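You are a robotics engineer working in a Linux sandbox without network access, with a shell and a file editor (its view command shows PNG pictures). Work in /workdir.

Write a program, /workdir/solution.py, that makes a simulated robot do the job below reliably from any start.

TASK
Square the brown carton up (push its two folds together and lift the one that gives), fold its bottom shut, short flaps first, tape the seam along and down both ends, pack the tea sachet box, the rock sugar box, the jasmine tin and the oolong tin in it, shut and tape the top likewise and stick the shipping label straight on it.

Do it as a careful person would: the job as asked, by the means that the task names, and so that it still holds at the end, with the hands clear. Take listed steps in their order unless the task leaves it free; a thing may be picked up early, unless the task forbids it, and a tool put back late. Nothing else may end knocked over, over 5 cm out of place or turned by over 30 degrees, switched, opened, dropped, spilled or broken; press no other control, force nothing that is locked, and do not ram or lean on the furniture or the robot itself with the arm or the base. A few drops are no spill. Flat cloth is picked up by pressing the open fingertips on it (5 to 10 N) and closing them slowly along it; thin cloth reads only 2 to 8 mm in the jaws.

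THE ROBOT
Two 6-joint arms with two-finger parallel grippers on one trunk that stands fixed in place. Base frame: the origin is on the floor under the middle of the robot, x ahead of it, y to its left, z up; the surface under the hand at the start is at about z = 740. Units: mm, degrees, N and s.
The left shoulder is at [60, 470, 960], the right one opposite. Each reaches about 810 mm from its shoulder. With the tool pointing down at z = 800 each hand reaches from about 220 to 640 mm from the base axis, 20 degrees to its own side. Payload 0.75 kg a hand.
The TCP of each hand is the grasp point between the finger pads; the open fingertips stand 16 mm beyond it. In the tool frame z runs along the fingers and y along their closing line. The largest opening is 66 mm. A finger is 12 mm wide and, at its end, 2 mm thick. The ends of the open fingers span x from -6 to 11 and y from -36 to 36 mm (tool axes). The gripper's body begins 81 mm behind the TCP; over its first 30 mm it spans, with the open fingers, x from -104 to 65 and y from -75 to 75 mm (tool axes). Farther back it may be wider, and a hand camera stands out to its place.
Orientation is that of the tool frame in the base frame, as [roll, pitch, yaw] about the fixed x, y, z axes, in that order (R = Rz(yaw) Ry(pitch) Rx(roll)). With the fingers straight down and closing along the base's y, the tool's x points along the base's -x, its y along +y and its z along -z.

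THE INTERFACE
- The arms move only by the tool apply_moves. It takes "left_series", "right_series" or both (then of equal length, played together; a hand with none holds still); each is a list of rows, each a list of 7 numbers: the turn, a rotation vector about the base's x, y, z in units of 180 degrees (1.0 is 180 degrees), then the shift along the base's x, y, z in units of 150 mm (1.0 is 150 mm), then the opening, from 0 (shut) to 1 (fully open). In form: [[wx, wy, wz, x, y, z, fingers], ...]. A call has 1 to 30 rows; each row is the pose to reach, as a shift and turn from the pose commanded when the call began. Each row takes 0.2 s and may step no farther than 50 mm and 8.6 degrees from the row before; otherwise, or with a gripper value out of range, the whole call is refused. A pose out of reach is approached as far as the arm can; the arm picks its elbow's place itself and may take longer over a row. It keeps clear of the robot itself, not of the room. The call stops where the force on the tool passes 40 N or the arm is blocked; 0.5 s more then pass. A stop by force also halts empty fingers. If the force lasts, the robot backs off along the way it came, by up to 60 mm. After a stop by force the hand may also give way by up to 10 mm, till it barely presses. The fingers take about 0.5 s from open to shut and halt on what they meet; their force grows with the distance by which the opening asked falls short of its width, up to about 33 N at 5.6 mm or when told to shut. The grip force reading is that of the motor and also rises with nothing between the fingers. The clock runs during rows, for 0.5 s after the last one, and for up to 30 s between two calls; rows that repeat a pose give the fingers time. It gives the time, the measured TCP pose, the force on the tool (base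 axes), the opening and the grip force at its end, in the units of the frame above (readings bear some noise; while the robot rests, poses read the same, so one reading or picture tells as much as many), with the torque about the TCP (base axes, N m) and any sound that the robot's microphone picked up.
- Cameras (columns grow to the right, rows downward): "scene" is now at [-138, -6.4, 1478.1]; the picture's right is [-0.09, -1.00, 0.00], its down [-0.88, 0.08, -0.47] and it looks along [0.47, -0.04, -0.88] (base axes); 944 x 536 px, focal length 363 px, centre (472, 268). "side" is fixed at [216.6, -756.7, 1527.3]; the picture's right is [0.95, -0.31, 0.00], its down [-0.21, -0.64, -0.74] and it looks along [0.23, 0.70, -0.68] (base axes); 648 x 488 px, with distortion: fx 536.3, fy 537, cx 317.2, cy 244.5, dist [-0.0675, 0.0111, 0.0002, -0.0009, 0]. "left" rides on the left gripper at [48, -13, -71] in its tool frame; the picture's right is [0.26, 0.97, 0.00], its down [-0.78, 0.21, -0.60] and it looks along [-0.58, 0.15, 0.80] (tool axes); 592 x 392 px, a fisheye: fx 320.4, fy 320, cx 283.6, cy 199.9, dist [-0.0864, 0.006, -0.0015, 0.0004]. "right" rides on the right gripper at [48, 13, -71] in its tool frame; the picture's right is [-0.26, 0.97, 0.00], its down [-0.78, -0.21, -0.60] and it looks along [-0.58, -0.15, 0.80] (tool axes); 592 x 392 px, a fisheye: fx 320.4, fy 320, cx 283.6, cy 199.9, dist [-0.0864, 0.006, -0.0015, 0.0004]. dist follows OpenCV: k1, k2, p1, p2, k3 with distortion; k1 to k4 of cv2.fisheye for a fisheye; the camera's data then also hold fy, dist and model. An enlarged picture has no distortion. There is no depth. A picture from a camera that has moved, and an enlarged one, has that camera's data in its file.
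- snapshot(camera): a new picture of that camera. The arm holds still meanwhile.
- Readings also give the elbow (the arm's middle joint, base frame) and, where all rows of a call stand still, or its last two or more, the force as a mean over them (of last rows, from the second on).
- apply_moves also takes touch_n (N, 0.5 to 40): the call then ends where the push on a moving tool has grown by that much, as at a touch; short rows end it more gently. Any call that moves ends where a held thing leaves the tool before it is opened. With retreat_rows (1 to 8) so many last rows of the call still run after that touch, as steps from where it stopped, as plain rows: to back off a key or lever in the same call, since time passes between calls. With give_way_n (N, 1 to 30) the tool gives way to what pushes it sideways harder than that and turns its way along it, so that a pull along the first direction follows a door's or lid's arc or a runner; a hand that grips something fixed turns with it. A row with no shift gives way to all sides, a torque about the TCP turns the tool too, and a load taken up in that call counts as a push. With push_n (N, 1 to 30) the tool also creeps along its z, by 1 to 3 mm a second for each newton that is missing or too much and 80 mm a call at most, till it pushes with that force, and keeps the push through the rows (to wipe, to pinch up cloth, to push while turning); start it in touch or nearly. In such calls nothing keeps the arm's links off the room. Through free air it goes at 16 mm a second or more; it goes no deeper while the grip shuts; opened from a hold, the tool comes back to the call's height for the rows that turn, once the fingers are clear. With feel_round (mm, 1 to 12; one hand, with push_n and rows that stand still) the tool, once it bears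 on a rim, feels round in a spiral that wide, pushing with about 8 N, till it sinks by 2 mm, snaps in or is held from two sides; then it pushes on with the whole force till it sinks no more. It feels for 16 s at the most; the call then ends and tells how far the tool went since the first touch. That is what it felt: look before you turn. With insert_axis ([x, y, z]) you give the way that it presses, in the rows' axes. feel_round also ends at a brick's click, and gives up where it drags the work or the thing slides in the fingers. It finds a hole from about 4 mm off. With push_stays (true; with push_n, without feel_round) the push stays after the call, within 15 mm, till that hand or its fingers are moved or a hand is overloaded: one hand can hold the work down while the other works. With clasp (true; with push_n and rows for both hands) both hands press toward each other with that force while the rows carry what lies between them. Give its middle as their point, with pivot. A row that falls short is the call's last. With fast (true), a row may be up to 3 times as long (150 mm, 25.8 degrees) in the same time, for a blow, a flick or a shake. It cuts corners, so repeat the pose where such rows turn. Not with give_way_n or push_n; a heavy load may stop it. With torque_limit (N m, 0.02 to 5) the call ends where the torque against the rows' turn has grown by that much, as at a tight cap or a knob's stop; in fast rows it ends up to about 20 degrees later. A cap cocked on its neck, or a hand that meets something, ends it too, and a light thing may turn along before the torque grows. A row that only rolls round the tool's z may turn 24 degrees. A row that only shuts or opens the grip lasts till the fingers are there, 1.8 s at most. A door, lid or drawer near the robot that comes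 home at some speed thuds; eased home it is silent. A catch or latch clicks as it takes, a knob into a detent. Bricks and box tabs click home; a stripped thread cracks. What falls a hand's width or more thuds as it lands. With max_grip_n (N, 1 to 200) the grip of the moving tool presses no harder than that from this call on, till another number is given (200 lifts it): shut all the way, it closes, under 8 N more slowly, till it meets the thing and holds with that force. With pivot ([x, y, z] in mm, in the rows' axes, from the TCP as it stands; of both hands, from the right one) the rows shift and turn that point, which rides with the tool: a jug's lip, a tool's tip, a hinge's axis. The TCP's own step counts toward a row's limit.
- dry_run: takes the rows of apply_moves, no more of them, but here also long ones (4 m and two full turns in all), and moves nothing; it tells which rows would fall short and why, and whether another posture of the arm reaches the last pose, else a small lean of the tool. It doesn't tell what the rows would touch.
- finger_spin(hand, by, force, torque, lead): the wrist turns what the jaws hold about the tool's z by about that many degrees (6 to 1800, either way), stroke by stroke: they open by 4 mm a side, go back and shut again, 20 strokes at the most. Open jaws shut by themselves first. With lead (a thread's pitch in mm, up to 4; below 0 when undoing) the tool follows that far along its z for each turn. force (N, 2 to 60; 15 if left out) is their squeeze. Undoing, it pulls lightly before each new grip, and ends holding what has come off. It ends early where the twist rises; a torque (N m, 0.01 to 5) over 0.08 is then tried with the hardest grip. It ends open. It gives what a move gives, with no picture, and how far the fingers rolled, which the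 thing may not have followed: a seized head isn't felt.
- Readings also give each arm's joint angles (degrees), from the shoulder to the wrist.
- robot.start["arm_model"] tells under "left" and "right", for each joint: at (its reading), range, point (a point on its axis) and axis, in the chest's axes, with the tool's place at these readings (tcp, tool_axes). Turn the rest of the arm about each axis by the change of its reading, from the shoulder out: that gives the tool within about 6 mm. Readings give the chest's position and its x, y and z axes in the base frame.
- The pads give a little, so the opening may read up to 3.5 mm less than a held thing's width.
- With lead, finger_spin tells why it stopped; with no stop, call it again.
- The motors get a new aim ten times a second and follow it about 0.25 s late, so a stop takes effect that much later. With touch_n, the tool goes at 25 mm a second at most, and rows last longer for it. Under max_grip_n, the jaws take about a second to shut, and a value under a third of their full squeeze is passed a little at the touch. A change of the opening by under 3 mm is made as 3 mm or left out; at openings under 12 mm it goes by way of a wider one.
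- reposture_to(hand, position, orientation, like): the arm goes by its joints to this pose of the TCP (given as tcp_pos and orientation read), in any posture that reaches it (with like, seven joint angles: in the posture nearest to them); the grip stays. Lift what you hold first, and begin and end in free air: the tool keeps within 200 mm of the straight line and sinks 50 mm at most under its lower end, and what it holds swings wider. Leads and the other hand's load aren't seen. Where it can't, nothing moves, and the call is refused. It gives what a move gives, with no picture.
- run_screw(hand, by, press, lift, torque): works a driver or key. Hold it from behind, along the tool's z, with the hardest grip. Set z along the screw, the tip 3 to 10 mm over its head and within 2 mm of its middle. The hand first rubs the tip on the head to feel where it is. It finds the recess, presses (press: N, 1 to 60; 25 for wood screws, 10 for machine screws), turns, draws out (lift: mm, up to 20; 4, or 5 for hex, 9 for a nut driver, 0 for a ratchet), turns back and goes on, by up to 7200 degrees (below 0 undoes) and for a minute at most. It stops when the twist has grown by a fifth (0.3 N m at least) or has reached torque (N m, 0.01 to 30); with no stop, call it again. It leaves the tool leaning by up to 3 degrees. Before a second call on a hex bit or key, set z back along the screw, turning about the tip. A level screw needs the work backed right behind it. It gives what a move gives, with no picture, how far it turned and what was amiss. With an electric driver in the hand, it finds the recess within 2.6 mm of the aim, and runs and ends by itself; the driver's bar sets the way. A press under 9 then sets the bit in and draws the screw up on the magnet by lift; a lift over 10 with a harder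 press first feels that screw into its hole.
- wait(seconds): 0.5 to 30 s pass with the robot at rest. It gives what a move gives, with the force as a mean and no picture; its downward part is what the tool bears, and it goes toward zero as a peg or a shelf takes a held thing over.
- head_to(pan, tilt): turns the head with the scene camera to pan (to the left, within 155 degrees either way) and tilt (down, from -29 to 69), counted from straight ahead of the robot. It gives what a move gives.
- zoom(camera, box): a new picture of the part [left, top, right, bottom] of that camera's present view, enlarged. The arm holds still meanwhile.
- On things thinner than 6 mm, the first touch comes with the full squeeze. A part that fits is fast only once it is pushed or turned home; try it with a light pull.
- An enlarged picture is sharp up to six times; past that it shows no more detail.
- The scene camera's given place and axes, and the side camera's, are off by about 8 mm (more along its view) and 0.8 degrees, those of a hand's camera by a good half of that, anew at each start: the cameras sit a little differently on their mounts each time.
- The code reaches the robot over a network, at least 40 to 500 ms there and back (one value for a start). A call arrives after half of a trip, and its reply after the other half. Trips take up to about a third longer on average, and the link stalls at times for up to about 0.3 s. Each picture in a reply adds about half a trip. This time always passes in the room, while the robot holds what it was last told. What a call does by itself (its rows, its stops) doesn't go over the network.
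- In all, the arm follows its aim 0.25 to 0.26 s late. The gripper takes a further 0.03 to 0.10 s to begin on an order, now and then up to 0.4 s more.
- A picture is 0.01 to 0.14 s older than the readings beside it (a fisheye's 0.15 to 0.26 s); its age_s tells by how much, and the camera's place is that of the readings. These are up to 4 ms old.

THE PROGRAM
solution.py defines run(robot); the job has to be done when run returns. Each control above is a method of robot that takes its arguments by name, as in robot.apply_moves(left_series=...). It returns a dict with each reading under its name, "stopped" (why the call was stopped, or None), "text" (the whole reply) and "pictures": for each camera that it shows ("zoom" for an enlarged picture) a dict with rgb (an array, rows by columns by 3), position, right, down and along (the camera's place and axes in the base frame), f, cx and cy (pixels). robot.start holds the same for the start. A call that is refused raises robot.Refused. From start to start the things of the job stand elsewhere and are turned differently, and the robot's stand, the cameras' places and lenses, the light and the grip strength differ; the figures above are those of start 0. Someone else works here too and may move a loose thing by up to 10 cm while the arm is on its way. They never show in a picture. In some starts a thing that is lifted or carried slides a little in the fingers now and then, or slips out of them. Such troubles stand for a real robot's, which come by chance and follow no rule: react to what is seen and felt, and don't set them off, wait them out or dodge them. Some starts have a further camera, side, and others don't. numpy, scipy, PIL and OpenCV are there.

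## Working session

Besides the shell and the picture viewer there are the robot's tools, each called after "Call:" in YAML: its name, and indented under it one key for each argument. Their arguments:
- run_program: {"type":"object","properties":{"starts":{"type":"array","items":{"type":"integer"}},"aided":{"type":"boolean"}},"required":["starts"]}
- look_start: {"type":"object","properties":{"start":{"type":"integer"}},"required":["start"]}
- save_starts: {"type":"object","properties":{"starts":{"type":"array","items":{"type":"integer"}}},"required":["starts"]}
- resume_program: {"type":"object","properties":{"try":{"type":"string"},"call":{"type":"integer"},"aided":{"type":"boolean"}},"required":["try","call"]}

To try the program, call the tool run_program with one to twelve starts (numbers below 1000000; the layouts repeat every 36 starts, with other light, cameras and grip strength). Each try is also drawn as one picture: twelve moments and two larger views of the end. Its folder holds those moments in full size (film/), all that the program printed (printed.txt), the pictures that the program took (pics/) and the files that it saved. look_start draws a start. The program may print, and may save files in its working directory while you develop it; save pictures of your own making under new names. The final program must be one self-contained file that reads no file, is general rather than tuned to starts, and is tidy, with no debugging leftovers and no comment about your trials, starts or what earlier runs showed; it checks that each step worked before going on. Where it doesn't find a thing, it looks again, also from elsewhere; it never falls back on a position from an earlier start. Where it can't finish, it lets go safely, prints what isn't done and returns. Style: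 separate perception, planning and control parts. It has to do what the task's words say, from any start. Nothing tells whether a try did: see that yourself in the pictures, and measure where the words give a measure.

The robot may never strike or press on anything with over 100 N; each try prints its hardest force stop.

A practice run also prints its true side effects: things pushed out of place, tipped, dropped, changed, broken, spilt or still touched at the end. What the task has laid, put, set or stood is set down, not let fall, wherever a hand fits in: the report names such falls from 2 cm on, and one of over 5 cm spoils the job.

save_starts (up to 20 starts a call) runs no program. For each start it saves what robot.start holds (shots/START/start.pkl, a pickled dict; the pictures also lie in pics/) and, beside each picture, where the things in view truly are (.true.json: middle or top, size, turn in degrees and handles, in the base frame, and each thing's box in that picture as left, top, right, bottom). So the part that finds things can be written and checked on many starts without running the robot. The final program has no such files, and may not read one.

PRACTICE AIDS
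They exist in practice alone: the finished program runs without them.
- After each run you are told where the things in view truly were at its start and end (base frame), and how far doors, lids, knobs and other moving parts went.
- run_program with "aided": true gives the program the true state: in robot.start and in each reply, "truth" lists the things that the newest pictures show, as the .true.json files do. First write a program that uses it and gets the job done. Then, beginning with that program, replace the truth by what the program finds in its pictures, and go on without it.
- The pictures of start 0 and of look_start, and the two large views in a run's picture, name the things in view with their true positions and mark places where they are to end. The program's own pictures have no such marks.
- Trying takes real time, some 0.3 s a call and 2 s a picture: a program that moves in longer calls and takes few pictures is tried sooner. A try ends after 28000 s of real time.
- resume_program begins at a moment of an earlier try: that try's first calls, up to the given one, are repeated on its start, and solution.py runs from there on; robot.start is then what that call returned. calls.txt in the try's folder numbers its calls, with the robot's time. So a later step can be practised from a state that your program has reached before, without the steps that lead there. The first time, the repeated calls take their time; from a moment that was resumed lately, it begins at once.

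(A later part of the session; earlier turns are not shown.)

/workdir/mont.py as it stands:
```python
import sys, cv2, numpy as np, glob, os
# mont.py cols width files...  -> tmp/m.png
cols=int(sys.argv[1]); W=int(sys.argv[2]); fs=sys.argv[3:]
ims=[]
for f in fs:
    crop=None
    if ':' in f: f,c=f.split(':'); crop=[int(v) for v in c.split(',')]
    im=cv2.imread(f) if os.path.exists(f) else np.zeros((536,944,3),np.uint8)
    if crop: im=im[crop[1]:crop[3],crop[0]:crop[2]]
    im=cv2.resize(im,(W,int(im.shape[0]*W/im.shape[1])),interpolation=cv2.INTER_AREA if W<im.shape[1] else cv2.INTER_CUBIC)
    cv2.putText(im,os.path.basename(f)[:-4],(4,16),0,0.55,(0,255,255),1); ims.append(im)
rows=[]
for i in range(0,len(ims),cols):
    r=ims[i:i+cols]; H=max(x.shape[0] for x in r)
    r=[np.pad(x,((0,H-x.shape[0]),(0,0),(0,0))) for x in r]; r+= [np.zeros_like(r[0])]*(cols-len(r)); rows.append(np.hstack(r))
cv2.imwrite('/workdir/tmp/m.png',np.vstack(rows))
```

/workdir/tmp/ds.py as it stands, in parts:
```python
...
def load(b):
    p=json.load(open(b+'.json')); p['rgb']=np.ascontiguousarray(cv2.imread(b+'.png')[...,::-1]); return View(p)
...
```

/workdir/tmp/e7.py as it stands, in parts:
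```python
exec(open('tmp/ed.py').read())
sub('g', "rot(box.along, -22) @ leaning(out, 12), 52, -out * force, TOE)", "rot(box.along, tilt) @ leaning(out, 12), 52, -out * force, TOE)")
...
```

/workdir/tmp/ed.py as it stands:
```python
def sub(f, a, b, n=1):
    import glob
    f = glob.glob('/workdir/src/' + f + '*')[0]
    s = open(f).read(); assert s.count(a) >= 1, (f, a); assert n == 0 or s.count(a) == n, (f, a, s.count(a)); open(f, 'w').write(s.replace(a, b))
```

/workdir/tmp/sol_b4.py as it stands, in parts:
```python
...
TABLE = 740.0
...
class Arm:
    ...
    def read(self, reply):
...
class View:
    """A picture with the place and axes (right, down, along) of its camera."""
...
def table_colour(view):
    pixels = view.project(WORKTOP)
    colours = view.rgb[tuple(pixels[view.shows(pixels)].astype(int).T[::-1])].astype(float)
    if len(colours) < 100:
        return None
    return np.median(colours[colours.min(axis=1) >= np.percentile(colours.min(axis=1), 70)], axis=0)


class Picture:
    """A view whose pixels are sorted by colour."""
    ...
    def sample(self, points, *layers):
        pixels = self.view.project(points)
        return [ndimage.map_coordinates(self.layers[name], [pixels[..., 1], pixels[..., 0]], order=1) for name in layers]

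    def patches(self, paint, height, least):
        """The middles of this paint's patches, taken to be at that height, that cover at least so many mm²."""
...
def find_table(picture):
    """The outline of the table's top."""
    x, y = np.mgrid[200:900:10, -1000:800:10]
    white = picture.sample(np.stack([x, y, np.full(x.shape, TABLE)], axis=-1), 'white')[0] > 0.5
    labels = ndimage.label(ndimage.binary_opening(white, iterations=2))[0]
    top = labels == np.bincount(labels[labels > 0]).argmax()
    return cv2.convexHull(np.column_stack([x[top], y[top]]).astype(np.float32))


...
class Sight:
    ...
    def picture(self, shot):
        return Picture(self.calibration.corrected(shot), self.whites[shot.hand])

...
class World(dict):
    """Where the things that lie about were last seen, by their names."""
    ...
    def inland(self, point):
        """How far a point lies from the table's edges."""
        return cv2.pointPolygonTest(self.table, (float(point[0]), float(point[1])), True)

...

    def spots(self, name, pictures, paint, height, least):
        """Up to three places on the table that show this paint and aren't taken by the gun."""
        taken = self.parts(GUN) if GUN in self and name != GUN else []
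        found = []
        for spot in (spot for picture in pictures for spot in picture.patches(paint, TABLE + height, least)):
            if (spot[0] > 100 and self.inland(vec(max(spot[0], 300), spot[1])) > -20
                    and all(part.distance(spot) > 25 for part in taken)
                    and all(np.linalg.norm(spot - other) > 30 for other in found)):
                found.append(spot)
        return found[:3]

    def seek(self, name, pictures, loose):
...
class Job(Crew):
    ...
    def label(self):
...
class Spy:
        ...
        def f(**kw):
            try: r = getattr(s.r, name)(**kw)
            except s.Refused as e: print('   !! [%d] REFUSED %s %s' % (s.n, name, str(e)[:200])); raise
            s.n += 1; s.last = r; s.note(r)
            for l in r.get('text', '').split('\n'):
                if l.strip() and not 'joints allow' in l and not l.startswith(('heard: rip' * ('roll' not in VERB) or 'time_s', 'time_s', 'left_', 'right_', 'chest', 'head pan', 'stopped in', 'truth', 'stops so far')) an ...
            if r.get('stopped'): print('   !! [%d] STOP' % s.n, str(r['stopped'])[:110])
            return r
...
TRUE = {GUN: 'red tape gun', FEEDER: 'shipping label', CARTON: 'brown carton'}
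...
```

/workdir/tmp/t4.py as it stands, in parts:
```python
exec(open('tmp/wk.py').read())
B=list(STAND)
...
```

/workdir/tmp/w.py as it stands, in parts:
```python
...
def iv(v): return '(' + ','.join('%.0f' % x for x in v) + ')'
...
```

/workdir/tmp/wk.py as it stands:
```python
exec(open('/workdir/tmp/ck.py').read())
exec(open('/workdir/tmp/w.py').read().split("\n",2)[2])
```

View /workdir/tmp/m.png

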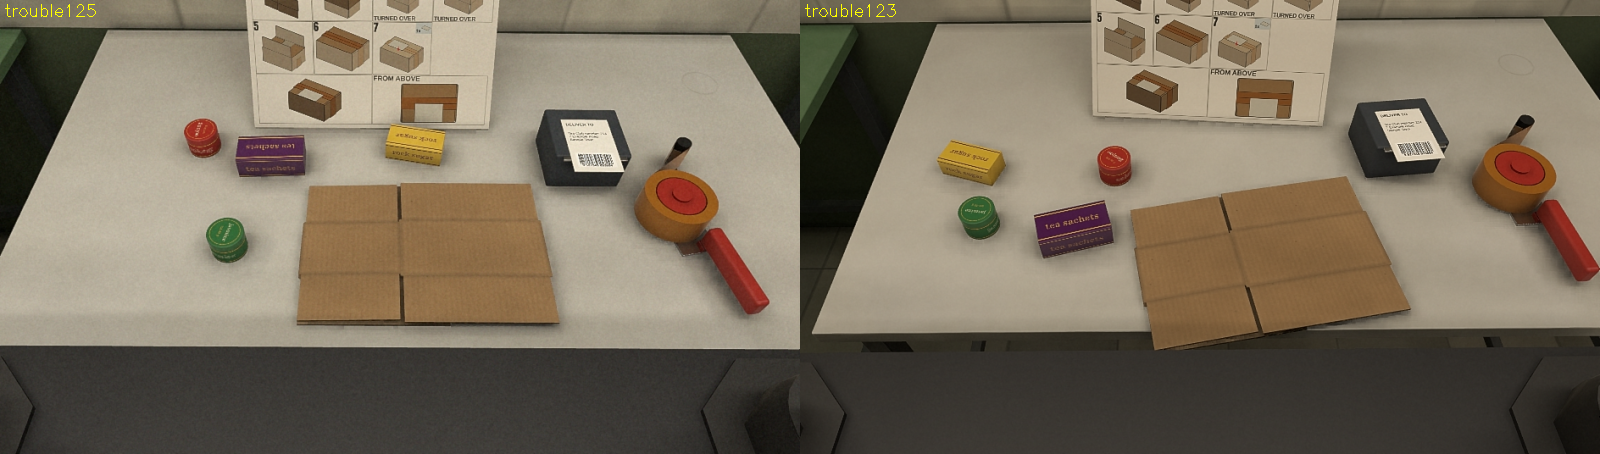

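```bash
cd /workdir; cat tmp/ck.py; cat tmp/w.py; cat > tmp/t78.py <<'E'
exec(open('tmp/wk.py').read())
import json
def V(D,n):
    d=json.load(open(D+n+'.json')); d['rgb']=cv2.imread(D+n+'.png')[...,::-1]; return View(d)
for s in (7,8):
    D='runs/103_start%d/pics/'%s
    fs=sorted(f.split('/')[-1][:-4] for f in glob.glob(D+'*.png'))
    ov=V(D,[f for f in fs if 'scene' in f][1]); zs=[V(D,f) for f in fs if 'zoom' in f][:7]
    cols=[table_colour(v) for v in [ov]+zs[:4]]
    white=np.median([c for c in cols if c is not None],axis=0); print(s,cols,white)
    P=Picture(ov,white); t=find_table(P); print(t[:,0].astype(int).tolist())
    out=[np.hstack([ov.rgb[...,::-1], cv2.cvtColor((P.layers['white']*255).astype(np.uint8),cv2.COLOR_GRAY2BGR)])]
    cv2.imwrite('tmp/t%d.png'%s,out[0])
    W=World({},t)
    for z in zs[4:7]:
        p=Picture(z,white); print([iv(x) for x in p.patches('dark',TABLE+50,3000)])
    p=Picture(zs[5],white)
    cv2.imwrite('tmp/u%d.png'%s,np.hstack([zs[5].rgb[...,::-1], cv2.cvtColor((p.layers['dark']*255).astype(np.uint8),cv2.COLOR_GRAY2BGR)]))
E
OMP_NUM_THREADS=1 python3 tmp/t78.py; python3 mont.py 1 1400 tmp/t7.png tmp/t8.png tmp/u8.png
```

```text
import sys, glob, pickle, time, numpy as np
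for f in sorted(glob.glob('/workdir/src/[a-z]_*.py')): exec(compile(open(f).read(), f, 'exec'))
def ck(run, start, n=None):
    fs = sorted(glob.glob('/workdir/runs/%03d_start%d/ck*.pkl' % (run, start)), key=lambda f: int(f.split('ck')[-1][:-4]))
    f = fs[0] if n is None else next(f for f in fs if f.endswith('ck%d.pkl' % n))
    return _Up(open(f, 'rb')).load()
import sys, glob, pickle, time, numpy as np
for f in sorted(glob.glob('/workdir/src/[a-y]_*.py')): exec(compile(open(f).read(), f, 'exec'))
np.set_printoptions(precision=0, suppress=True, linewidth=200)
def iv(v): return '(' + ','.join('%.0f' % x for x in v) + ')'
WORLDS = pickle.load(open('/workdir/tmp/worlds.pkl', 'rb'))
def world(s):
    w = WORLDS[s]
    return World({LEAFLET: Block(*w['leaf']) if w['leaf'] else Block(vec(770, 40, 843), frame(vec(-cos(30), 0, sin(30)), Z), vec(145, 250, 60)), GUN: lying(*w['gun'], 769), FEEDER: lying(*w['feeder'])}, w['table'])
def why(way, blocks):
    out = []
    sp = Space(way.hand, blocks, load=way.load)
    for run, room in tracks(way.hand, way.goals):
        if run[0][0][4] * way.bend < 0: continue
        gaps = [sp.clearance(q, g.opening) for q, g in run]; k = int(np.argmin(gaps)); b = arm_balls(way.hand, run[k][0], run[k][1].opening, way.load)
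        who = int(np.argmin([(p.distance(b[:, :3]) - b[:, 3]).min() for p in blocks]))
        out.append('room %.0f gap %.0f@%d/%d blk%d' % (room, gaps[k], k, len(run), who))
    return way.hand[0] + ': ' + (' | '.join(out) or 'no track')
7 [array([187., 178., 159.]), array([193., 183., 162.]), array([189., 180., 161.]), array([181., 173., 154.]), array([186., 178., 159.])] [187. 178. 159.]
[[890, 550], [870, 570], [850, 580], [260, 580], [240, 560], [230, 500], [200, -710], [200, -730], [220, -750], [640, -760], [850, -760], [870, -750], [890, -730]]
['(444,587,790)']
['(667,-794,790)', '(556,-332,790)']
['(171,-25,790)', '(555,-332,790)']
8 [array([173., 162., 141.]), array([177., 165., 144.]), array([174., 163., 142.]), array([172., 160., 140.]), array([173., 162., 141.])] [173. 162. 141.]
[[890, 470], [870, 490], [270, 490], [250, 470], [250, -790], [280, -820], [820, -820], [870, -810], [890, -790]]
['(267,430,790)', '(647,527,790)', '(711,496,790)', '(432,531,790)']
['(693,-823,790)', '(572,-369,790)']
['(179,-45,790)', '(570,-368,790)']
```

View /workdir/tmp/m.png

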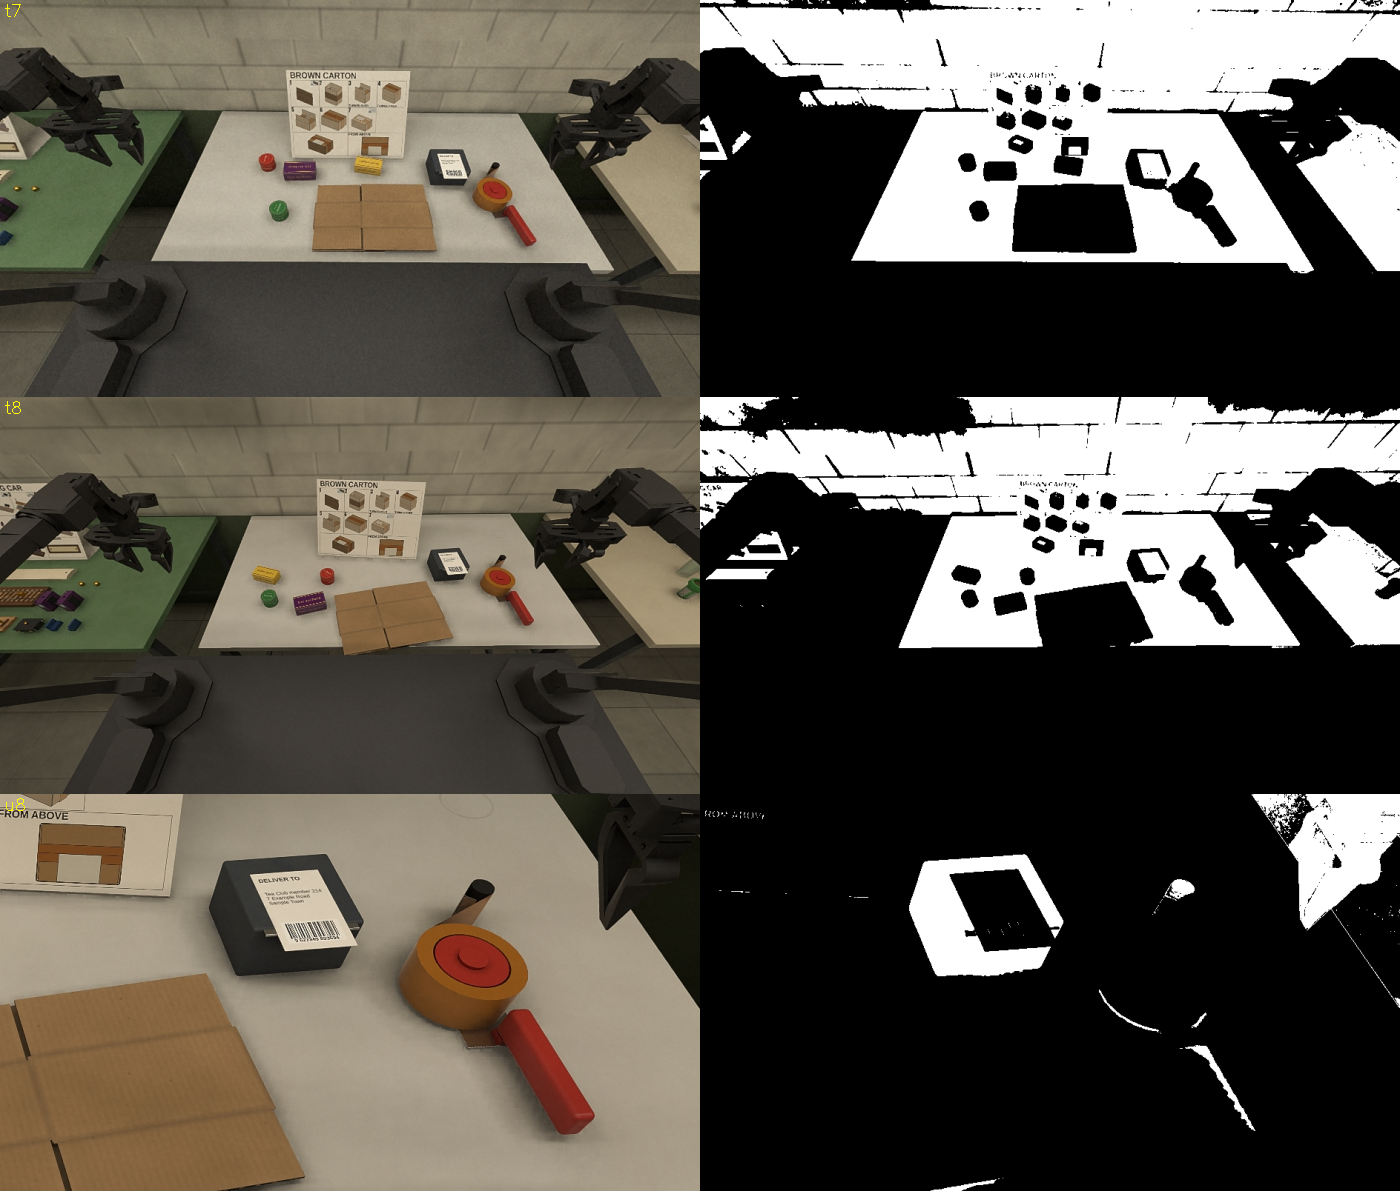

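```bash
cd /workdir; cat > tmp/e1.py <<'E'
exec(open('tmp/ed.py').read())
sub('e_seek', """    white = picture.sample(np.stack([x, y, np.full(x.shape, TABLE)], axis=-1), 'white')[0] > 0.5
    labels = ndimage.label(ndimage.binary_opening(white, iterations=2))[0]
    top = labels == np.bincount(labels[labels > 0]).argmax()
""", """    white, card = picture.sample(np.stack([x, y, np.full(x.shape, TABLE)], axis=-1), 'white', 'card')
    labels = ndimage.label(ndimage.binary_opening(white + card > 0.4, iterations=2))[0]
    top = (labels == np.bincount(labels[labels > 0]).argmax()) & ndimage.binary_opening(white > 0.5, iterations=2)
""")
sub('e_seek', """    def spots(self, name, pictures, paint, height, least):
        \"\"\"Up to three places on the table that show this paint and aren't taken by the gun.\"\"\"
""", """    def spots(self, name, pictures, paint, height, least):
        \"\"\"A few places on the table that show this paint and aren't taken by the gun; those at its edge come last.\"\"\"
""")
sub('e_seek', """        return found[:3]
""", """        return sorted(found, key=lambda spot: self.inland(spot) < 30)[:4]
""")
E
python3 tmp/e1.py; cat > tmp/t79.py <<'E'
exec(open('tmp/wk.py').read())
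import json, os
def V(f):
    d=json.load(open(f[:-4]+'.json')); d['rgb']=cv2.imread(f)[...,::-1]; return View(d)
for D in sorted(glob.glob('runs/10[03]_start*/')+glob.glob('runs/09[89]_start*/'), key=lambda d:int(d.split('start')[1][:-1])):
    fs=sorted(glob.glob(D+'pics/0[0-9][0-9]_scene.png'))
    if len(fs)<2: continue
    ov=V(fs[1]); white=table_colour(ov)
    t=find_table(Picture(ov,white))[:,0]
    print(D[5:], iv(t.min(0)), iv(t.max(0)), int(np.ptp(t[:,1])), int(cv2.contourArea(t)/1e3), end=' | ')
E
OMP_NUM_THREADS=1 python3 tmp/t79.py
```

```text
099_start0/ (230,-850) (890,450) 1300 848 | 098_start0/ (230,-840) (890,450) 1290 845 | 100_start1/ (260,-850) (890,470) 1320 815 | 099_start1/ (260,-850) (890,470) 1320 817 | 098_start2/ (200,-890) (890,390) 1280 849 | 099_start2/ (200,-890) (890,390) 1280 850 | 100_start3/ (220,-710) (890,600) 1310 868 | 098_start3/ (230,-710) (890,600) 1310 859 | 099_start3/ (230,-710) (890,600) 1310 859 | 100_start4/ (260,-770) (890,550) 1320 827 | 103_start4/ (260,-770) (890,550) 1320 827 | 098_start4/ (260,-770) (890,550) 1320 827 | 099_start4/ (260,-770) (890,550) 1320 827 | 103_start5/ (200,-720) (890,610) 1330 904 | 098_start6/ (200,-710) (890,580) 1290 879 | 103_start7/ (200,-760) (890,580) 1340 899 | 103_start8/ (250,-820) (890,490) 1310 836 | 103_start9/ (210,-790) (890,550) 1340 875 | 103_start10/ (200,-790) (890,510) 1300 885 | 103_start12/ (260,-650) (890,680) 1330 834 | 099_start13/ (260,-800) (890,540) 1340 839 | 100_start14/ (240,-810) (890,490) 1300 843 | 098_start15/ (250,-780) (890,520) 1300 823 | 103_start16/ (250,-770) (890,560) 1330 842 | 103_start17/ (240,-750) (890,540) 1290 831 | 100_start18/ (200,-740) (890,570) 1310 893 | 099_start18/ (200,-740) (890,570) 1310 894 | 100_start20/ (200,-770) (890,550) 1320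 882 | 098_start21/ (290,-760) (890,550) 1310 781 | 099_start21/ (290,-760) (890,550) 1310 781 | 100_start22/ (260,-660) (890,640) 1300 811 | 103_start22/ (260,-660) (890,640) 1300 811 | 100_start23/ (240,-660) (890,650) 1310 844 | 100_start26/ (220,-650) (890,660) 1310 873 | 098_start26/ (220,-650) (890,660) 1310 873 | 099_start26/ (220,-650) (890,660) 1310 873 | 098_start29/ (230,-860) (890,440) 1300 842 | 100_start30/ (200,-770) (890,520) 1290 860 | 098_start30/ (200,-770) (890,520) 1290 863 | 099_start30/ (200,-770) (890,520) 1290 860 | 099_start31/ (210,-760) (890,570) 1330 879 | 098_start31/ (220,-760) (890,570) 1330 872 | 100_start34/ (260,-810) (890,490) 1300 812 | 103_start34/ (260,-810) (890,490) 1300 812 | 099_start34/ (260,-810) (890,490) 1300 812 | 098_start34/ (260,-810) (890,490) 1300 812 | 103_start35/ (230,-670) (890,650) 1320 864 | 100_start35/ (230,-670) (890,650) 1320 864 | 
```

```bash
cd /workdir; grep -v NONE runs/103_start10/log.txt | sed -n '/^  \[35[0-9]\]/,$p' | cut -c1-200 | head -70; cat runs/103_start10/roll.txt | head -60 | cut -c1-200
```

```text
rip 1  [372] roll at(-120,-1,-43) miss(-6,1,1) ff6 F(-8,4,-7) w22.3 TRUE (-126,8,-59) g146 ax -0,2
rip 1  [373] roll at(-115,-2,-34) miss(-6,2,3) ff6 F(-7,3,-6) w23.1 TRUE (-126,7,-58) g143 ax -0,2
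rip 1  [374] roll at(-114,-1,-32) miss(-3,1,1) ff6 F(-9,3,-7) w23.4 TRUE (-126,8,-58) g142 ax -0,2
rip 1  [375] roll at(-109,1,-23) miss(-6,-0,4) ff6 F(-6,2,-7) w24.1 TRUE (-126,11,-59) g139 ax -1,1
rip rip 2  [376] roll at(-105,-0,6) miss(-6,1,3) ff6 F(-5,0,-7) w24.8 TRUE (-126,8,-37) g136 ax -1,-0
rip rip 2  [377] roll at(-102,-0,17) miss(-5,1,2) ff6 F(-5,1,-8) w25.3 TRUE (-126,8,-31) g134 ax -1,0
rip rip 2  [378] roll at(-102,0,28) miss(-6,0,-4) ff6 F(-4,-1,-8) w25.3 TRUE (-126,8,-21) g134 ax 0,1
rip rip 2  [380] swin at(-91,2,23) miss(-1,-2,-1) ff0 F(-2,4,-4) w21.8 TRUE (-99,38,14) g89 ax -4,8
rip rip 2  [384] roll at(-91,3,22) miss(-1,-3,-0) ff0 F(-1,1,-6) w21.8 TRUE (-99,8,20) g90 ax 1,0
rip rip 3  [385] roll at(-92,-0,13) miss(2,-0,-1) ff7 F(-2,3,12) w21.8 TRUE (-98,5,11) g90 ax 1,0
rip rip 4  [386] roll at(-78,-2,12) miss(0,2,-0) ff7 F(-1,4,5) w21.8 TRUE (-83,4,12) g90 ax -1,-0
rip rip 5  [387] roll at(-61,-2,12) miss(1,2,0) ff7 F(-1,3,5) w21.8 TRUE (-67,5,11) g90 ax -1,-0
rip rip 6  [388] roll at(-41,-2,13) miss(1,2,-0) ff7 F(-1,3,4) w21.8 TRUE (-47,3,11) g89 ax -1,-1
rip rip 7  [392] roll at(-16,-1,11) miss(1,1,2) ff7 F(-2,-4,2) w21.8 TRUE (-22,3,11) g69 ax 1,-1
rip rip 8  [393] roll at(14,-1,11) miss(1,0,1) ff7 F(-3,-3,4) w21.8 TRUE (8,2,11) g68 ax 1,-1
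rip rip 9  [394] roll at(47,1,11) miss(3,-2,0) ff7 F(-4,-4,4) w21.8 TRUE (41,6,11) g68 ax -0,-0
rip rip 10  [395] roll at(80,1,10) miss(0,-1,0) ff7 F(-2,-5,3) w21.8 TRUE (73,4,11) g68 ax -0,-0
rip rip 11  [396] roll at(99,0,10) miss(1,-0,1) ff7 F(-4,-3,3) w21.8 TRUE (91,3,11) g62 ax -1,-0
rip rip 11  [398] swin at(137,3,-20) miss(-2,-3,-0) ff0 F(1,0,-3) w21.8 TRUE (134,7,-21) g23 ax 1,1
rip rip 11  [399] roll at(136,3,-20) miss(-1,-3,0) ff0 F(1,1,-2) w21.8 TRUE (134,7,-21) g23 ax 1,1
rip rip 11  [400] roll at(121,-1,-14) miss(5,1,-2) ff6 F(0,-2,-2) w22.9 TRUE (125,2,-31) g20 ax -1,2
snap rip 13  [401] roll at(117,0,-24) miss(5,-1,-2) ff6 F(7,0,-1) w23.6 TRUE (126,3,-48) g22 ax -1,2
snap rip 13  [402] roll at(116,1,-37) miss(3,-1,-0) ff6 F(7,0,-1) w23.7 TRUE (127,5,-65) g23 ax -1,2
snap rip 13  [403] roll at(114,0,-47) miss(3,-0,-1) ff6 F(7,-0,-1) w23.8 TRUE (127,3,-76) g24 ax -1,2
 0  [404] roll at(105,-2,-52) miss(9,1,8) ff4 F(6,4,-7) w24.1 TRUE (129,5,-77) g45 ax -1,1
 0  [405] roll at(104,1,-48) miss(4,-1,4) ff4 F(6,4,-6) w24.3 TRUE (127,8,-71) g45 ax -1,2
 0  [406] roll at(102,-1,-43) miss(5,1,-1) ff4 F(6,4,-4) w24.4 TRUE (130,7,-64) g53 ax -1,1
 0  [407] roll at(104,1,-40) miss(4,-1,-4) ff4 F(7,4,-4) w24.4 TRUE (132,10,-58) g59 ax -2,2
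 0  [408] roll at(105,3,-38) miss(3,-3,-6) ff4 F(8,4,-3) w24.4 TRUE (138,10,-54) g65 ax -2,2
 0  [409] roll at(109,3,-39) miss(-1,-2,-5) ff4 F(7,5,-1) w24.4 TRUE (141,8,-50) g71 ax -2,2
 0  [410] swin at(154,-7,-55) miss(-4,7,-0) ff0 F(-4,-4,-4) w24.4 TRUE (184,-2,-72) g62 ax -2,1
rip 1  [504] roll at(-121,2,-49) miss(-5,-1,7) ff7 F(-8,3,-7) w22.1 TRUE (-125,5,-57) g148 ax 2,2
rip 1  [505] roll at(-119,0,-45) miss(-3,-0,3) ff7 F(-8,3,-7) w22.2 TRUE (-125,6,-56) g146 ax 2,2
rip 1  [506] roll at(-115,1,-33) miss(-5,-1,2) ff7 F(-8,3,-8) w22.9 TRUE (-126,8,-57) g142 ax 1,1
rip 1  [507] roll at(-111,-1,-22) miss(-5,1,3) ff7 F(-8,4,-8) w23.6 TRUE (-125,10,-51) g140 ax 0,1
rip rip 2  [508] roll at(-108,-1,3) miss(-5,1,2) ff7 F(-7,3,-7) w24.1 TRUE (-126,9,-34) g138 ax 0,1
rip rip 2  [509] roll at(-105,-0,10) miss(-4,1,1) ff7 F(-6,2,-7) w24.4 TRUE (-126,10,-31) g136 ax 0,1
rip rip 2  [511] swin at(-93,1,22) miss(1,-1,0) ff0 F(-2,5,-4) w21.8 TRUE (-101,34,13) g89 ax -3,7
rip rip 2  [515] roll at(-92,2,20) miss(0,-2,2) ff0 F(-1,0,-7) w21.8 TRUE (-119,18,17) g83 ax -2,3
rip rip 2  [516] roll at(-96,-10,-1) miss(6,9,13) ff7 F(-0,0,-2) w21.8 TRUE (-125,3,-3) g82 ax 1,0
rip rip 2  [517] roll at(-97,-5,-14) miss(7,5,17) ff7 F(-2,-1,-2) w21.8 TRUE (-124,9,-16) g82 ax -1,-0
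rip rip 2  [518] roll at(-96,-1,-21) miss(6,1,15) ff7 F(-3,1,-2) w21.8 TRUE (-125,12,-24) g80 ax 0,-0
rip 1  [596] roll at(-120,-2,-47) miss(-6,2,5) ff6 F(-9,4,-6) w22.1 TRUE (-125,5,-55) g149 ax 1,2
rip 1  [597] roll at(-116,-0,-42) miss(-6,1,0) ff6 F(-8,4,-7) w22.8 TRUE (-126,7,-62) g145 ax 1,2
rip 1  [598] roll at(-112,-1,-34) miss(-6,2,3) ff6 F(-9,3,-6) w23.4 TRUE (-126,9,-62) g142 ax -0,1
rip 1  [599] roll at(-107,-0,-23) miss(-7,1,4) ff6 F(-8,3,-7) w24.3 TRUE (-125,9,-61) g138 ax 1,1
rip 1  [600] roll at(-105,-1,-20) miss(-4,1,1) ff6 F(-9,3,-6) w24.6 TRUE (-126,8,-62) g137 ax 1,1
rip 1  [601] roll at(-101,1,9) miss(-6,-0,1) ff6 F(-5,-0,-8) w25.3 TRUE (-125,13,-38) g135 ax -1,-0
rip rip 2  [602] roll at(-101,0,19) miss(-7,-0,1) ff6 F(-4,-1,-7) w25.3 TRUE (-124,12,-28) g135 ax -1,-0
rip rip 2  [604] swin at(-90,0,23) miss(-2,-0,-1) ff0 F(-1,3,-3) w21.8 TRUE (-98,37,13) g89 ax -1,8
rip rip 2  [608] roll at(-90,2,18) miss(-2,-2,4) ff0 F(-1,1,-4) w21.8 TRUE (-97,10,15) g90 ax 1,0
rip rip 3  [609] roll at(-88,-0,12) miss(-2,0,-0) ff7 F(-1,4,11) w21.8 TRUE (-90,9,11) g92 ax -2,-0
rip rip 4  [610] roll at(-80,-3,13) miss(2,3,-0) ff7 F(-2,3,6) w21.8 TRUE (-82,6,11) g92 ax -1,-0
rip rip 5  [611] roll at(-61,-1,12) miss(1,1,0) ff7 F(-1,4,6) w21.8 TRUE (-65,7,12) g91 ax 0,-0
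rip rip 6  [612] roll at(-41,-1,12) miss(1,1,0) ff7 F(-1,3,7) w21.8 TRUE (-46,6,11) g90 ax -0,-0
rip rip 7  [616] roll at(-19,-2,11) miss(4,1,1) ff7 F(-3,-3,5) w21.8 TRUE (-27,6,11) g68 ax -0,-0
rip rip 8  [617] roll at(13,1,11) miss(2,-1,1) ff7 F(-4,-3,6) w21.8 TRUE (6,6,11) g68 ax -0,-0
rip rip 9  [618] roll at(49,0,11) miss(1,-1,0) ff7 F(-3,-4,5) w21.8 TRUE (41,6,11) g68 ax -0,-0
rip rip 10  [619] roll at(80,0,11) miss(-0,-0,0) ff7 F(-2,-3,4) w21.8 TRUE (73,4,11) g68 ax -0,-0
rip rip 11  [620] roll at(99,-1,9) miss(1,1,1) ff7 F(-4,-3,3) w21.9 TRUE (89,3,12) g62 ax -0,-0
```

```bash
cd /workdir; ls runs/103_start10/*.png; grep -v NONE runs/103_start10/log.txt | awk -F'[][]' '$2>340 && $2<520' | cut -c1-220 | head -60; python3 mont.py 4 450 runs/103_start10/tape4[0-9][0-9]_*.png runs/103_start10/trouble449.png runs/103_start10/tape6[0-9][0-9]_*.png
```

```text
runs/103_start10/film.png
runs/103_start10/tape449_0.png
runs/103_start10/tape449_1.png
runs/103_start10/tape458_0.png
runs/103_start10/tape458_1.png
runs/103_start10/tape549_0.png
runs/103_start10/tape549_1.png
runs/103_start10/tape672_0.png
runs/103_start10/tape672_1.png
runs/103_start10/tape681_0.png
runs/103_start10/tape681_1.png
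runs/103_start10/trouble449.png
runs/103_start10/trouble518.png
runs/103_start10/trouble672.png
runs/103_start10/trouble762.png
  [347] gauge p(1,1,-4) turn(-2,-0,1) 0.63/630 true roller err(2,-2,5) turn(-5,-1,0)
  [361] see carton (352,-24,142,87,89,51,49,-4,917) 0.90/4315 n3 err(-4,1) y-0.8 BBF:51 BW:92 FBF:50 LBF:94 LTF:0 LW:88 RBF:89 RW:88
  [365] see carton (353,-27,143,90,90,90,90,-3,917) 0.83/2135 n1 err(1,0) y-0.9 BBF:90 BW:92 FBF:90 FTF:3 LBF:94 LTF:0 LW:88 RBF:91
  [365] slant 150
  [369] gauge p(0,0,-0) turn(-4,-2,1) 0.65/740 true roller err(1,-6,0) turn(-2,0,-1)
  [383] gauge p(9,1,6) turn(-2,-10,1) 0.58/515 true roller err(0,-6,10) turn(4,-1,-1)
   !! [401] heard: snap, rip
   !! [411] heard: snap
  [425] gauge p(6,-1,-13) turn(-2,9,0) 0.73/740 true roller err(0,-1,2) turn(0,1,1)
  [448] see carton (354,-20,143,90,90,90,81,-4,917) 0.87/2420 n1 err(-1,-1) y-0.7 FBF:90
  [449] tape end 0: True length 208, across (-2,-2,0,0)
  [449] tape end 1: False length 22, across (10,3,3,3)
  [449] TROUBLE the tape does not run along the seam and down both ends @ persist:2193 tape:2748
  [449]  | l p(297,470,1061) miss(1,-0,-3) r1 F(2,0,1) w6.0 | r p(299,-471,1056) miss(-0,1,1) r0 F(3,0,0) w49.9
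  [457] see carton (354,-20,143,90,90,90,81,-4,917) 0.87/2415 n1 err(-1,-1) y-0.7 FBF:90 RBF:92
  [458] tape end 0: True length 208, across (-2,-1,0,0)
  [458] tape end 1: False length 22, across (11,4,3,3)
  [477] gauge p(-0,0,-5) turn(-1,1,1) 0.55/535 true roller err(2,-2,7) turn(-4,-2,0)
  [491] see carton (354,-20,143,90,90,90,81,-4,917) 0.72/3045 n3 err(-2,-0) y-0.6 BBF:90 BW:92 FBF:90 LBF:94 LTF:0 LW:88 RBF:92 RW:88
  [496] see carton (354,-24,144,90,90,90,90,-3,917) 0.69/1805 n1 err(3,-0) y-1.3 BBF:90 BW:92 FBF:90 FTF:3 LBF:94 LTF:0 LW:88 RBF:92
  [496] slant 150
  [500] gauge p(-0,-0,-2) turn(-4,-1,1) 0.67/765 true roller err(1,-4,1) turn(-3,-0,-0)
  [514] gauge p(10,6,4) turn(-3,-6,8) 0.62/565 true roller err(5,-27,11) turn(0,-3,-8)
  [518] TROUBLE the tape gun is off its track @ persist:2193 tape:2742 run_tape:2767 roll:2715
  [518]  | l p(290,26,923) miss(4,-1,-4) r0 F(-6,3,29) w51.3 | r p(471,-71,1099) miss(-4,4,15) r4 F(3,-1,-2) w21.8
```

View /workdir/tmp/m.png

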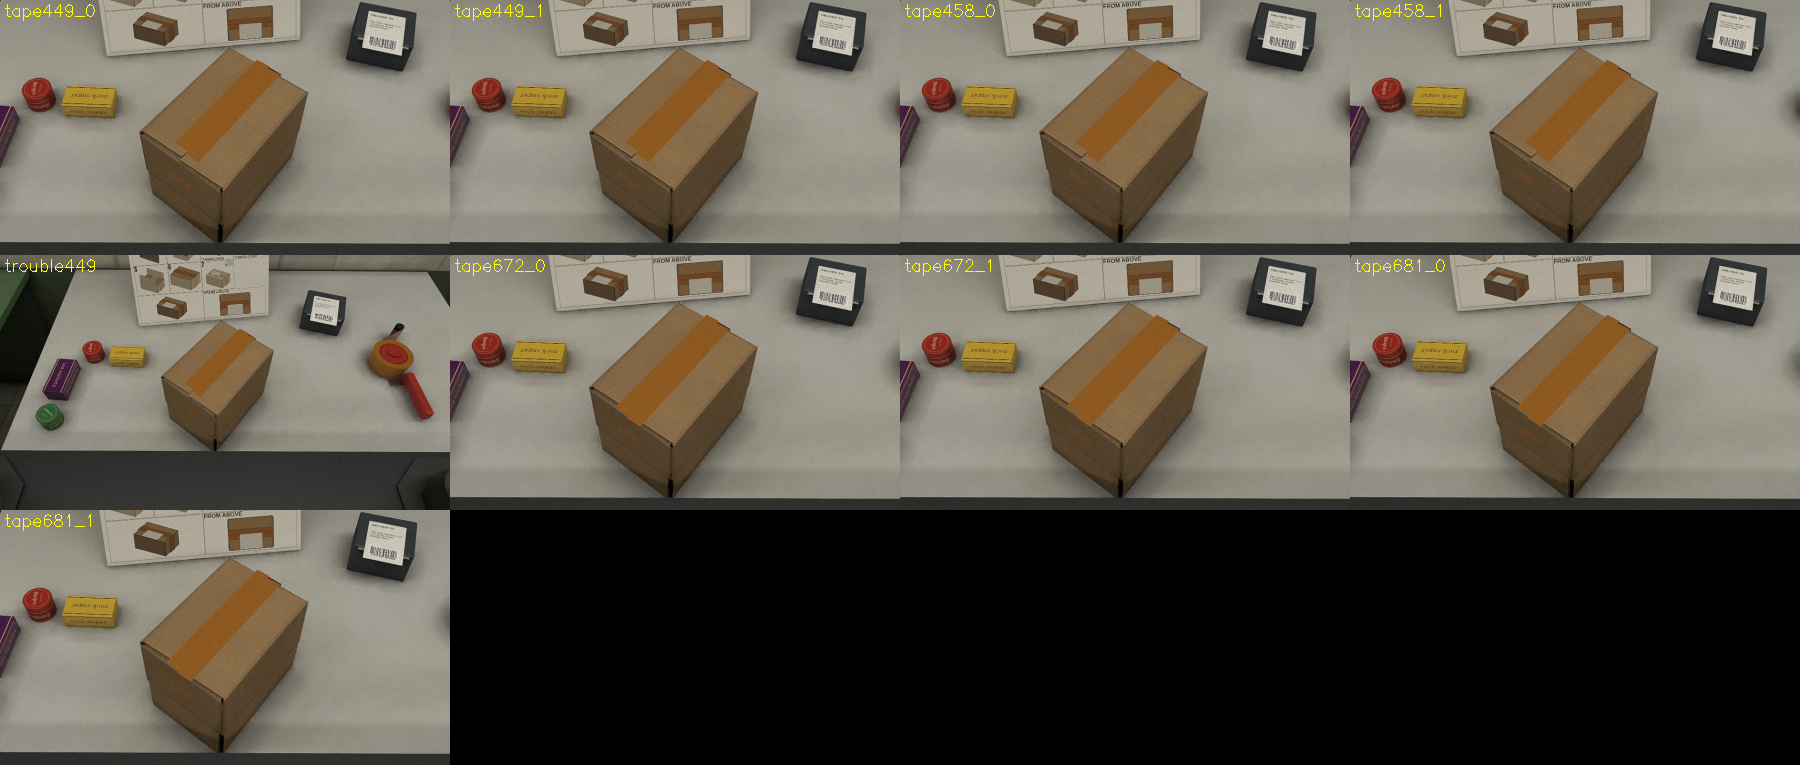

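```bash
cd /workdir; grep -n "AT_END\|^FIRST_HALF\|^SECOND_HALF\|^OFF_EDGE\|^CUTS\|^AFTER_END\|^ABOVE_END\|^SLANTS" src/g_ways.py; sed -n '/^# ---- Taping/,/^# ---- The label/p;' src/g_ways.py | head -150; grep -n "^# ----" src/g_ways.py
```

```text
514:AT_END = 125.5
515:SLANTS = 150, 142, 134, 125  # at the first end; the flatter the gun lies, the less it twists in the grip
516:ABOVE_END = -170, 80, 110
517:FIRST_HALF = [(along, 12, 90) for along in (-90, -78, -60, -40)]
518:SECOND_HALF = *[(along, 12, 70) for along in (-15, 15, 50, 80)], (100, 12, 65)
519:OFF_EDGE = (116, 19, 50), (134, 12, 35), (137, -4, 22), (135, -20, 22)
520:CUTS = [(AT_END, -44, angle) for angle in (34, 42, 48, 54, 60)]
521:AFTER_END = (150, -55, 50), (170, 60, 65), (100, 120, 70)
529:    return [(-AT_END, up, slant) for up in (-42, -31, -19)]
544:    return [(AT_END, up, np.interp(box.rim + up, (780, 826, 860), (36, 22, 14))) for up in (-16, -26, -37, -48)]
557:    stations = ABOVE_END, *before_end(slant), (-AT_END, -5, slant), *over_edge(slant), *from_edge(box)
68:# ---- The goods
187:# ---- The lying carton
292:# ---- The standing carton
453:# ---- The tape gun
580:# ---- The label
```

```bash
cd /workdir; cat > tmp/endgap.py <<'E'
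import re,glob,sys
for D in sorted(glob.glob('runs/103_start*/')+glob.glob('runs/100_start*/')+glob.glob('runs/099_start*/')):
    try: L=open(D+'roll.txt').read().split('\n')
    except: continue
    R=[]
    for l in L:
        m=re.search(r'^(.*)\[(\d+)\] (\w+) at\(([-\d,]+)\) miss\(([-\d,]+)\) ff(\d+).*w([\d.]+) TRUE \(([-\d,]+)\) g(-?\d+)',l)
        if m: R.append((m[1].strip(),int(m[2]),m[3],eval(m[4]),eval(m[8]),int(m[9]),int(m[6])))
    for k,r in enumerate(R):
        if r[2]=='swin' and r[3][0]>120 and r[3][2]>-40 and k+3<len(R):
            j=k+1
            while R[j][6]==0: j+=1
            p=R[k-1]
            print(D[5:-1].replace('_start',':'),r[1],'top',p[3][0],p[4][0],'g',p[5],'| air',R[j-1][3][::2],R[j-1][4][::2],'|',' '.join('%s%s g%d%s'%(x[3][::2],x[4][::2],x[5],' SNAP' if 'snap' in x[0] else '') for x in R[j:j+2]).replace(', ',','))
E
python3 tmp/endgap.py
```

```text
099:13 478 top 100 92 g 61 | air (132, -27) (131, -26) | (125,-6)(127,-10) g18 (124,-9)(127,-15) g18
099:13 620 top 100 95 g 62 | air (134, -28) (135, -27) | (124,-9)(127,-13) g18 (124,-8)(127,-13) g18
099:13 1069 top 100 90 g 61 | air (135, -25) (132, -23) | (122,-22)(122,-25) g25 (119,-18)(122,-23) g25
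099:18 441 top 100 86 g 61 | air (133, -23) (126, -20) | (127,-21)(127,-24) g17 (127,-26)(125,-28) g16
099:18 959 top 98 84 g 63 | air (136, -17) (125, -16) | (127,-23)(118,-26) g24 (127,-23)(119,-27) g24
099:2 550 top 100 92 g 59 | air (138, -26) (138, -20) | (123,-18)(126,-15) g15 (122,-26)(126,-27) g16
099:2 1004 top 99 94 g 61 | air (137, -21) (138, -18) | (120,-21)(123,-22) g23 (118,-18)(124,-22) g25
099:21 459 top 100 103 g 64 | air (136, -17) (138, -21) | (123,-14)(126,-20) g16 (122,-27)(127,-34) g17
099:21 907 top 99 97 g 62 | air (134, -18) (133, -20) | (123,-20)(125,-27) g24 (122,-20)(124,-26) g26
099:26 473 top 100 94 g 62 | air (137, -24) (136, -25) | (124,-16)(127,-25) g18 (122,-27)(127,-38) g19
099:26 957 top 99 88 g 62 | air (136, -21) (129, -22) | (121,-18)(120,-27) g25 (120,-24)(121,-34) g29
099:26 1194 top 100 85 g 60 | air (136, -20) (129, -19) | (123,-18)(121,-26) g25 (122,-23)(121,-32) g28
099:30 501 top 100 99 g 62 | air (139, -25) (142, -22) | (122,-16)(127,-16) g16 (117,-28)(126,-35) g18
099:30 640 top 99 99 g 62 | air (138, -22) (140, -20) | (121,-17)(126,-18) g16 (117,-25)(127,-35) g19
099:31 378 top 98 98 g 64 | air (136, -23) (136, -22) | (124,-18)(127,-23) g18 (123,-25)(125,-28) g17
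099:31 843 top 98 104 g 66 | air (136, -22) (143, -28) | (116,-22)(123,-29) g26 (114,-18)(124,-30) g28
099:4 397 top 100 99 g 65 | air (137, -22) (136, -18) | (125,-16)(126,-16) g17 (125,-24)(126,-24) g17
100:14 689 top 100 95 g 63 | air (137, -19) (136, -19) | (123,-17)(126,-26) g19 (118,-25)(126,-42) g21
100:14 1128 top 100 82 g 60 | air (137, -25) (130, -23) | (120,-21)(120,-29) g26 (119,-27)(121,-36) g29
100:20 551 top 101 87 g 59 | air (135, -27) (137, -29) | (123,-8)(127,-19) g19 (122,-8)(127,-19) g19
100:22 378 top 99 93 g 65 | air (136, -19) (130, -22) | (126,-16)(127,-27) g19 (125,-24)(126,-37) g19
100:23 386 top 100 93 g 61 | air (133, -27) (133, -31) | (124,-9)(125,-14) g17 (123,-15)(125,-22) g17
100:23 943 top 97 94 g 62 | air (136, -26) (136, -29) | (121,-21)(125,-31) g26 (118,-18)(123,-28) g27
100:26 465 top 99 89 g 61 | air (137, -21) (133, -20) | (123,-20)(127,-32) g19 (122,-26)(127,-40) g19
100:30 476 top 99 100 g 62 | air (137, -23) (142, -23) | (121,-17)(127,-20) g16 (118,-26)(128,-34) g19
100:35 424 top 100 92 g 60 | air (136, -27) (138, -26) | (122,-15)(126,-17) g16 (119,-28)(127,-38) g19
100:35 868 top 98 91 g 64 | air (133, -19) (129, -18) | (121,-19)(122,-24) g25 (121,-24)(120,-27) g27
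100:4 396 top 99 94 g 64 | air (136, -22) (135, -21) | (124,-21)(127,-26) g19 (123,-24)(127,-30) g19
103:10 398 top 99 91 g 62 | air (136, -20) (134, -21) | (121,-14)(125,-31) g20 (117,-24)(126,-48) g22 SNAP
103:10 622 top 99 89 g 62 | air (137, -25) (140, -38) | (121,-19)(127,-40) g22 (118,-23)(127,-49) g23 SNAP
103:12 387 top 100 103 g 63 | air (137, -22) (141, -24) | (122,-17)(127,-21) g16 (120,-28)(127,-37) g18
103:12 827 top 101 101 g 63 | air (131, -22) (136, -24) | (118,-20)(124,-24) g24 (115,-16)(125,-24) g25
103:16 447 top 99 96 g 64 | air (136, -17) (133, -21) | (125,-18)(127,-31) g20 (125,-22)(127,-35) g19
103:16 898 top 99 94 g 63 | air (134, -17) (130, -20) | (126,-24)(124,-32) g24 (123,-21)(126,-32) g26
103:17 430 top 100 100 g 63 | air (137, -22) (152, -35) | (115,-14)(125,-29) g19 (111,-21)(126,-41) g22
103:17 873 top 99 102 g 64 | air (137, -24) (143, -26) | (114,-20)(124,-29) g26 (110,-15)(125,-30) g28
103:17 1037 top 101 92 g 61 | air (132, -30) (144, -51) | (113,-8)(124,-28) g29 (112,-10)(123,-32) g30
103:17 1203 top 99 97 g 63 | air (135, -24) (138, -24) | (116,-20)(124,-26) g25 (112,-15)(123,-27) g27
103:22 434 top 99 92 g 64 | air (138, -20) (133, -23) | (125,-14)(126,-29) g20 (123,-28)(126,-43) g21
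103:22 914 top 98 88 g 64 | air (135, -23) (127, -25) | (123,-18)(122,-31) g27 (120,-23)(123,-39) g31
103:34 408 top 100 97 g 62 | air (137, -24) (138, -23) | (124,-18)(127,-21) g17 (122,-26)(127,-31) g17
103:34 900 top 97 100 g 65 | air (135, -19) (139, -26) | (119,-18)(125,-30) g27 (116,-14)(125,-30) g28
103:35 464 top 100 96 g 64 | air (138, -16) (137, -17) | (124,-14)(125,-21) g18 (123,-26)(127,-36) g19
103:4 403 top 98 94 g 64 | air (137, -22) (135, -20) | (125,-19)(126,-21) g18 (124,-27)(127,-31) g19
103:4 897 top 99 94 g 65 | air (134, -23) (133, -23) | (122,-19)(123,-26) g27 (121,-18)(124,-25) g29
103:5 353 top 100 100 g 63 | air (138, -23) (141, -22) | (121,-14)(126,-17) g16 (120,-27)(126,-31) g17
103:5 800 top 101 99 g 63 | air (134, -22) (135, -24) | (119,-25)(123,-32) g24 (116,-20)(122,-30) g25
```

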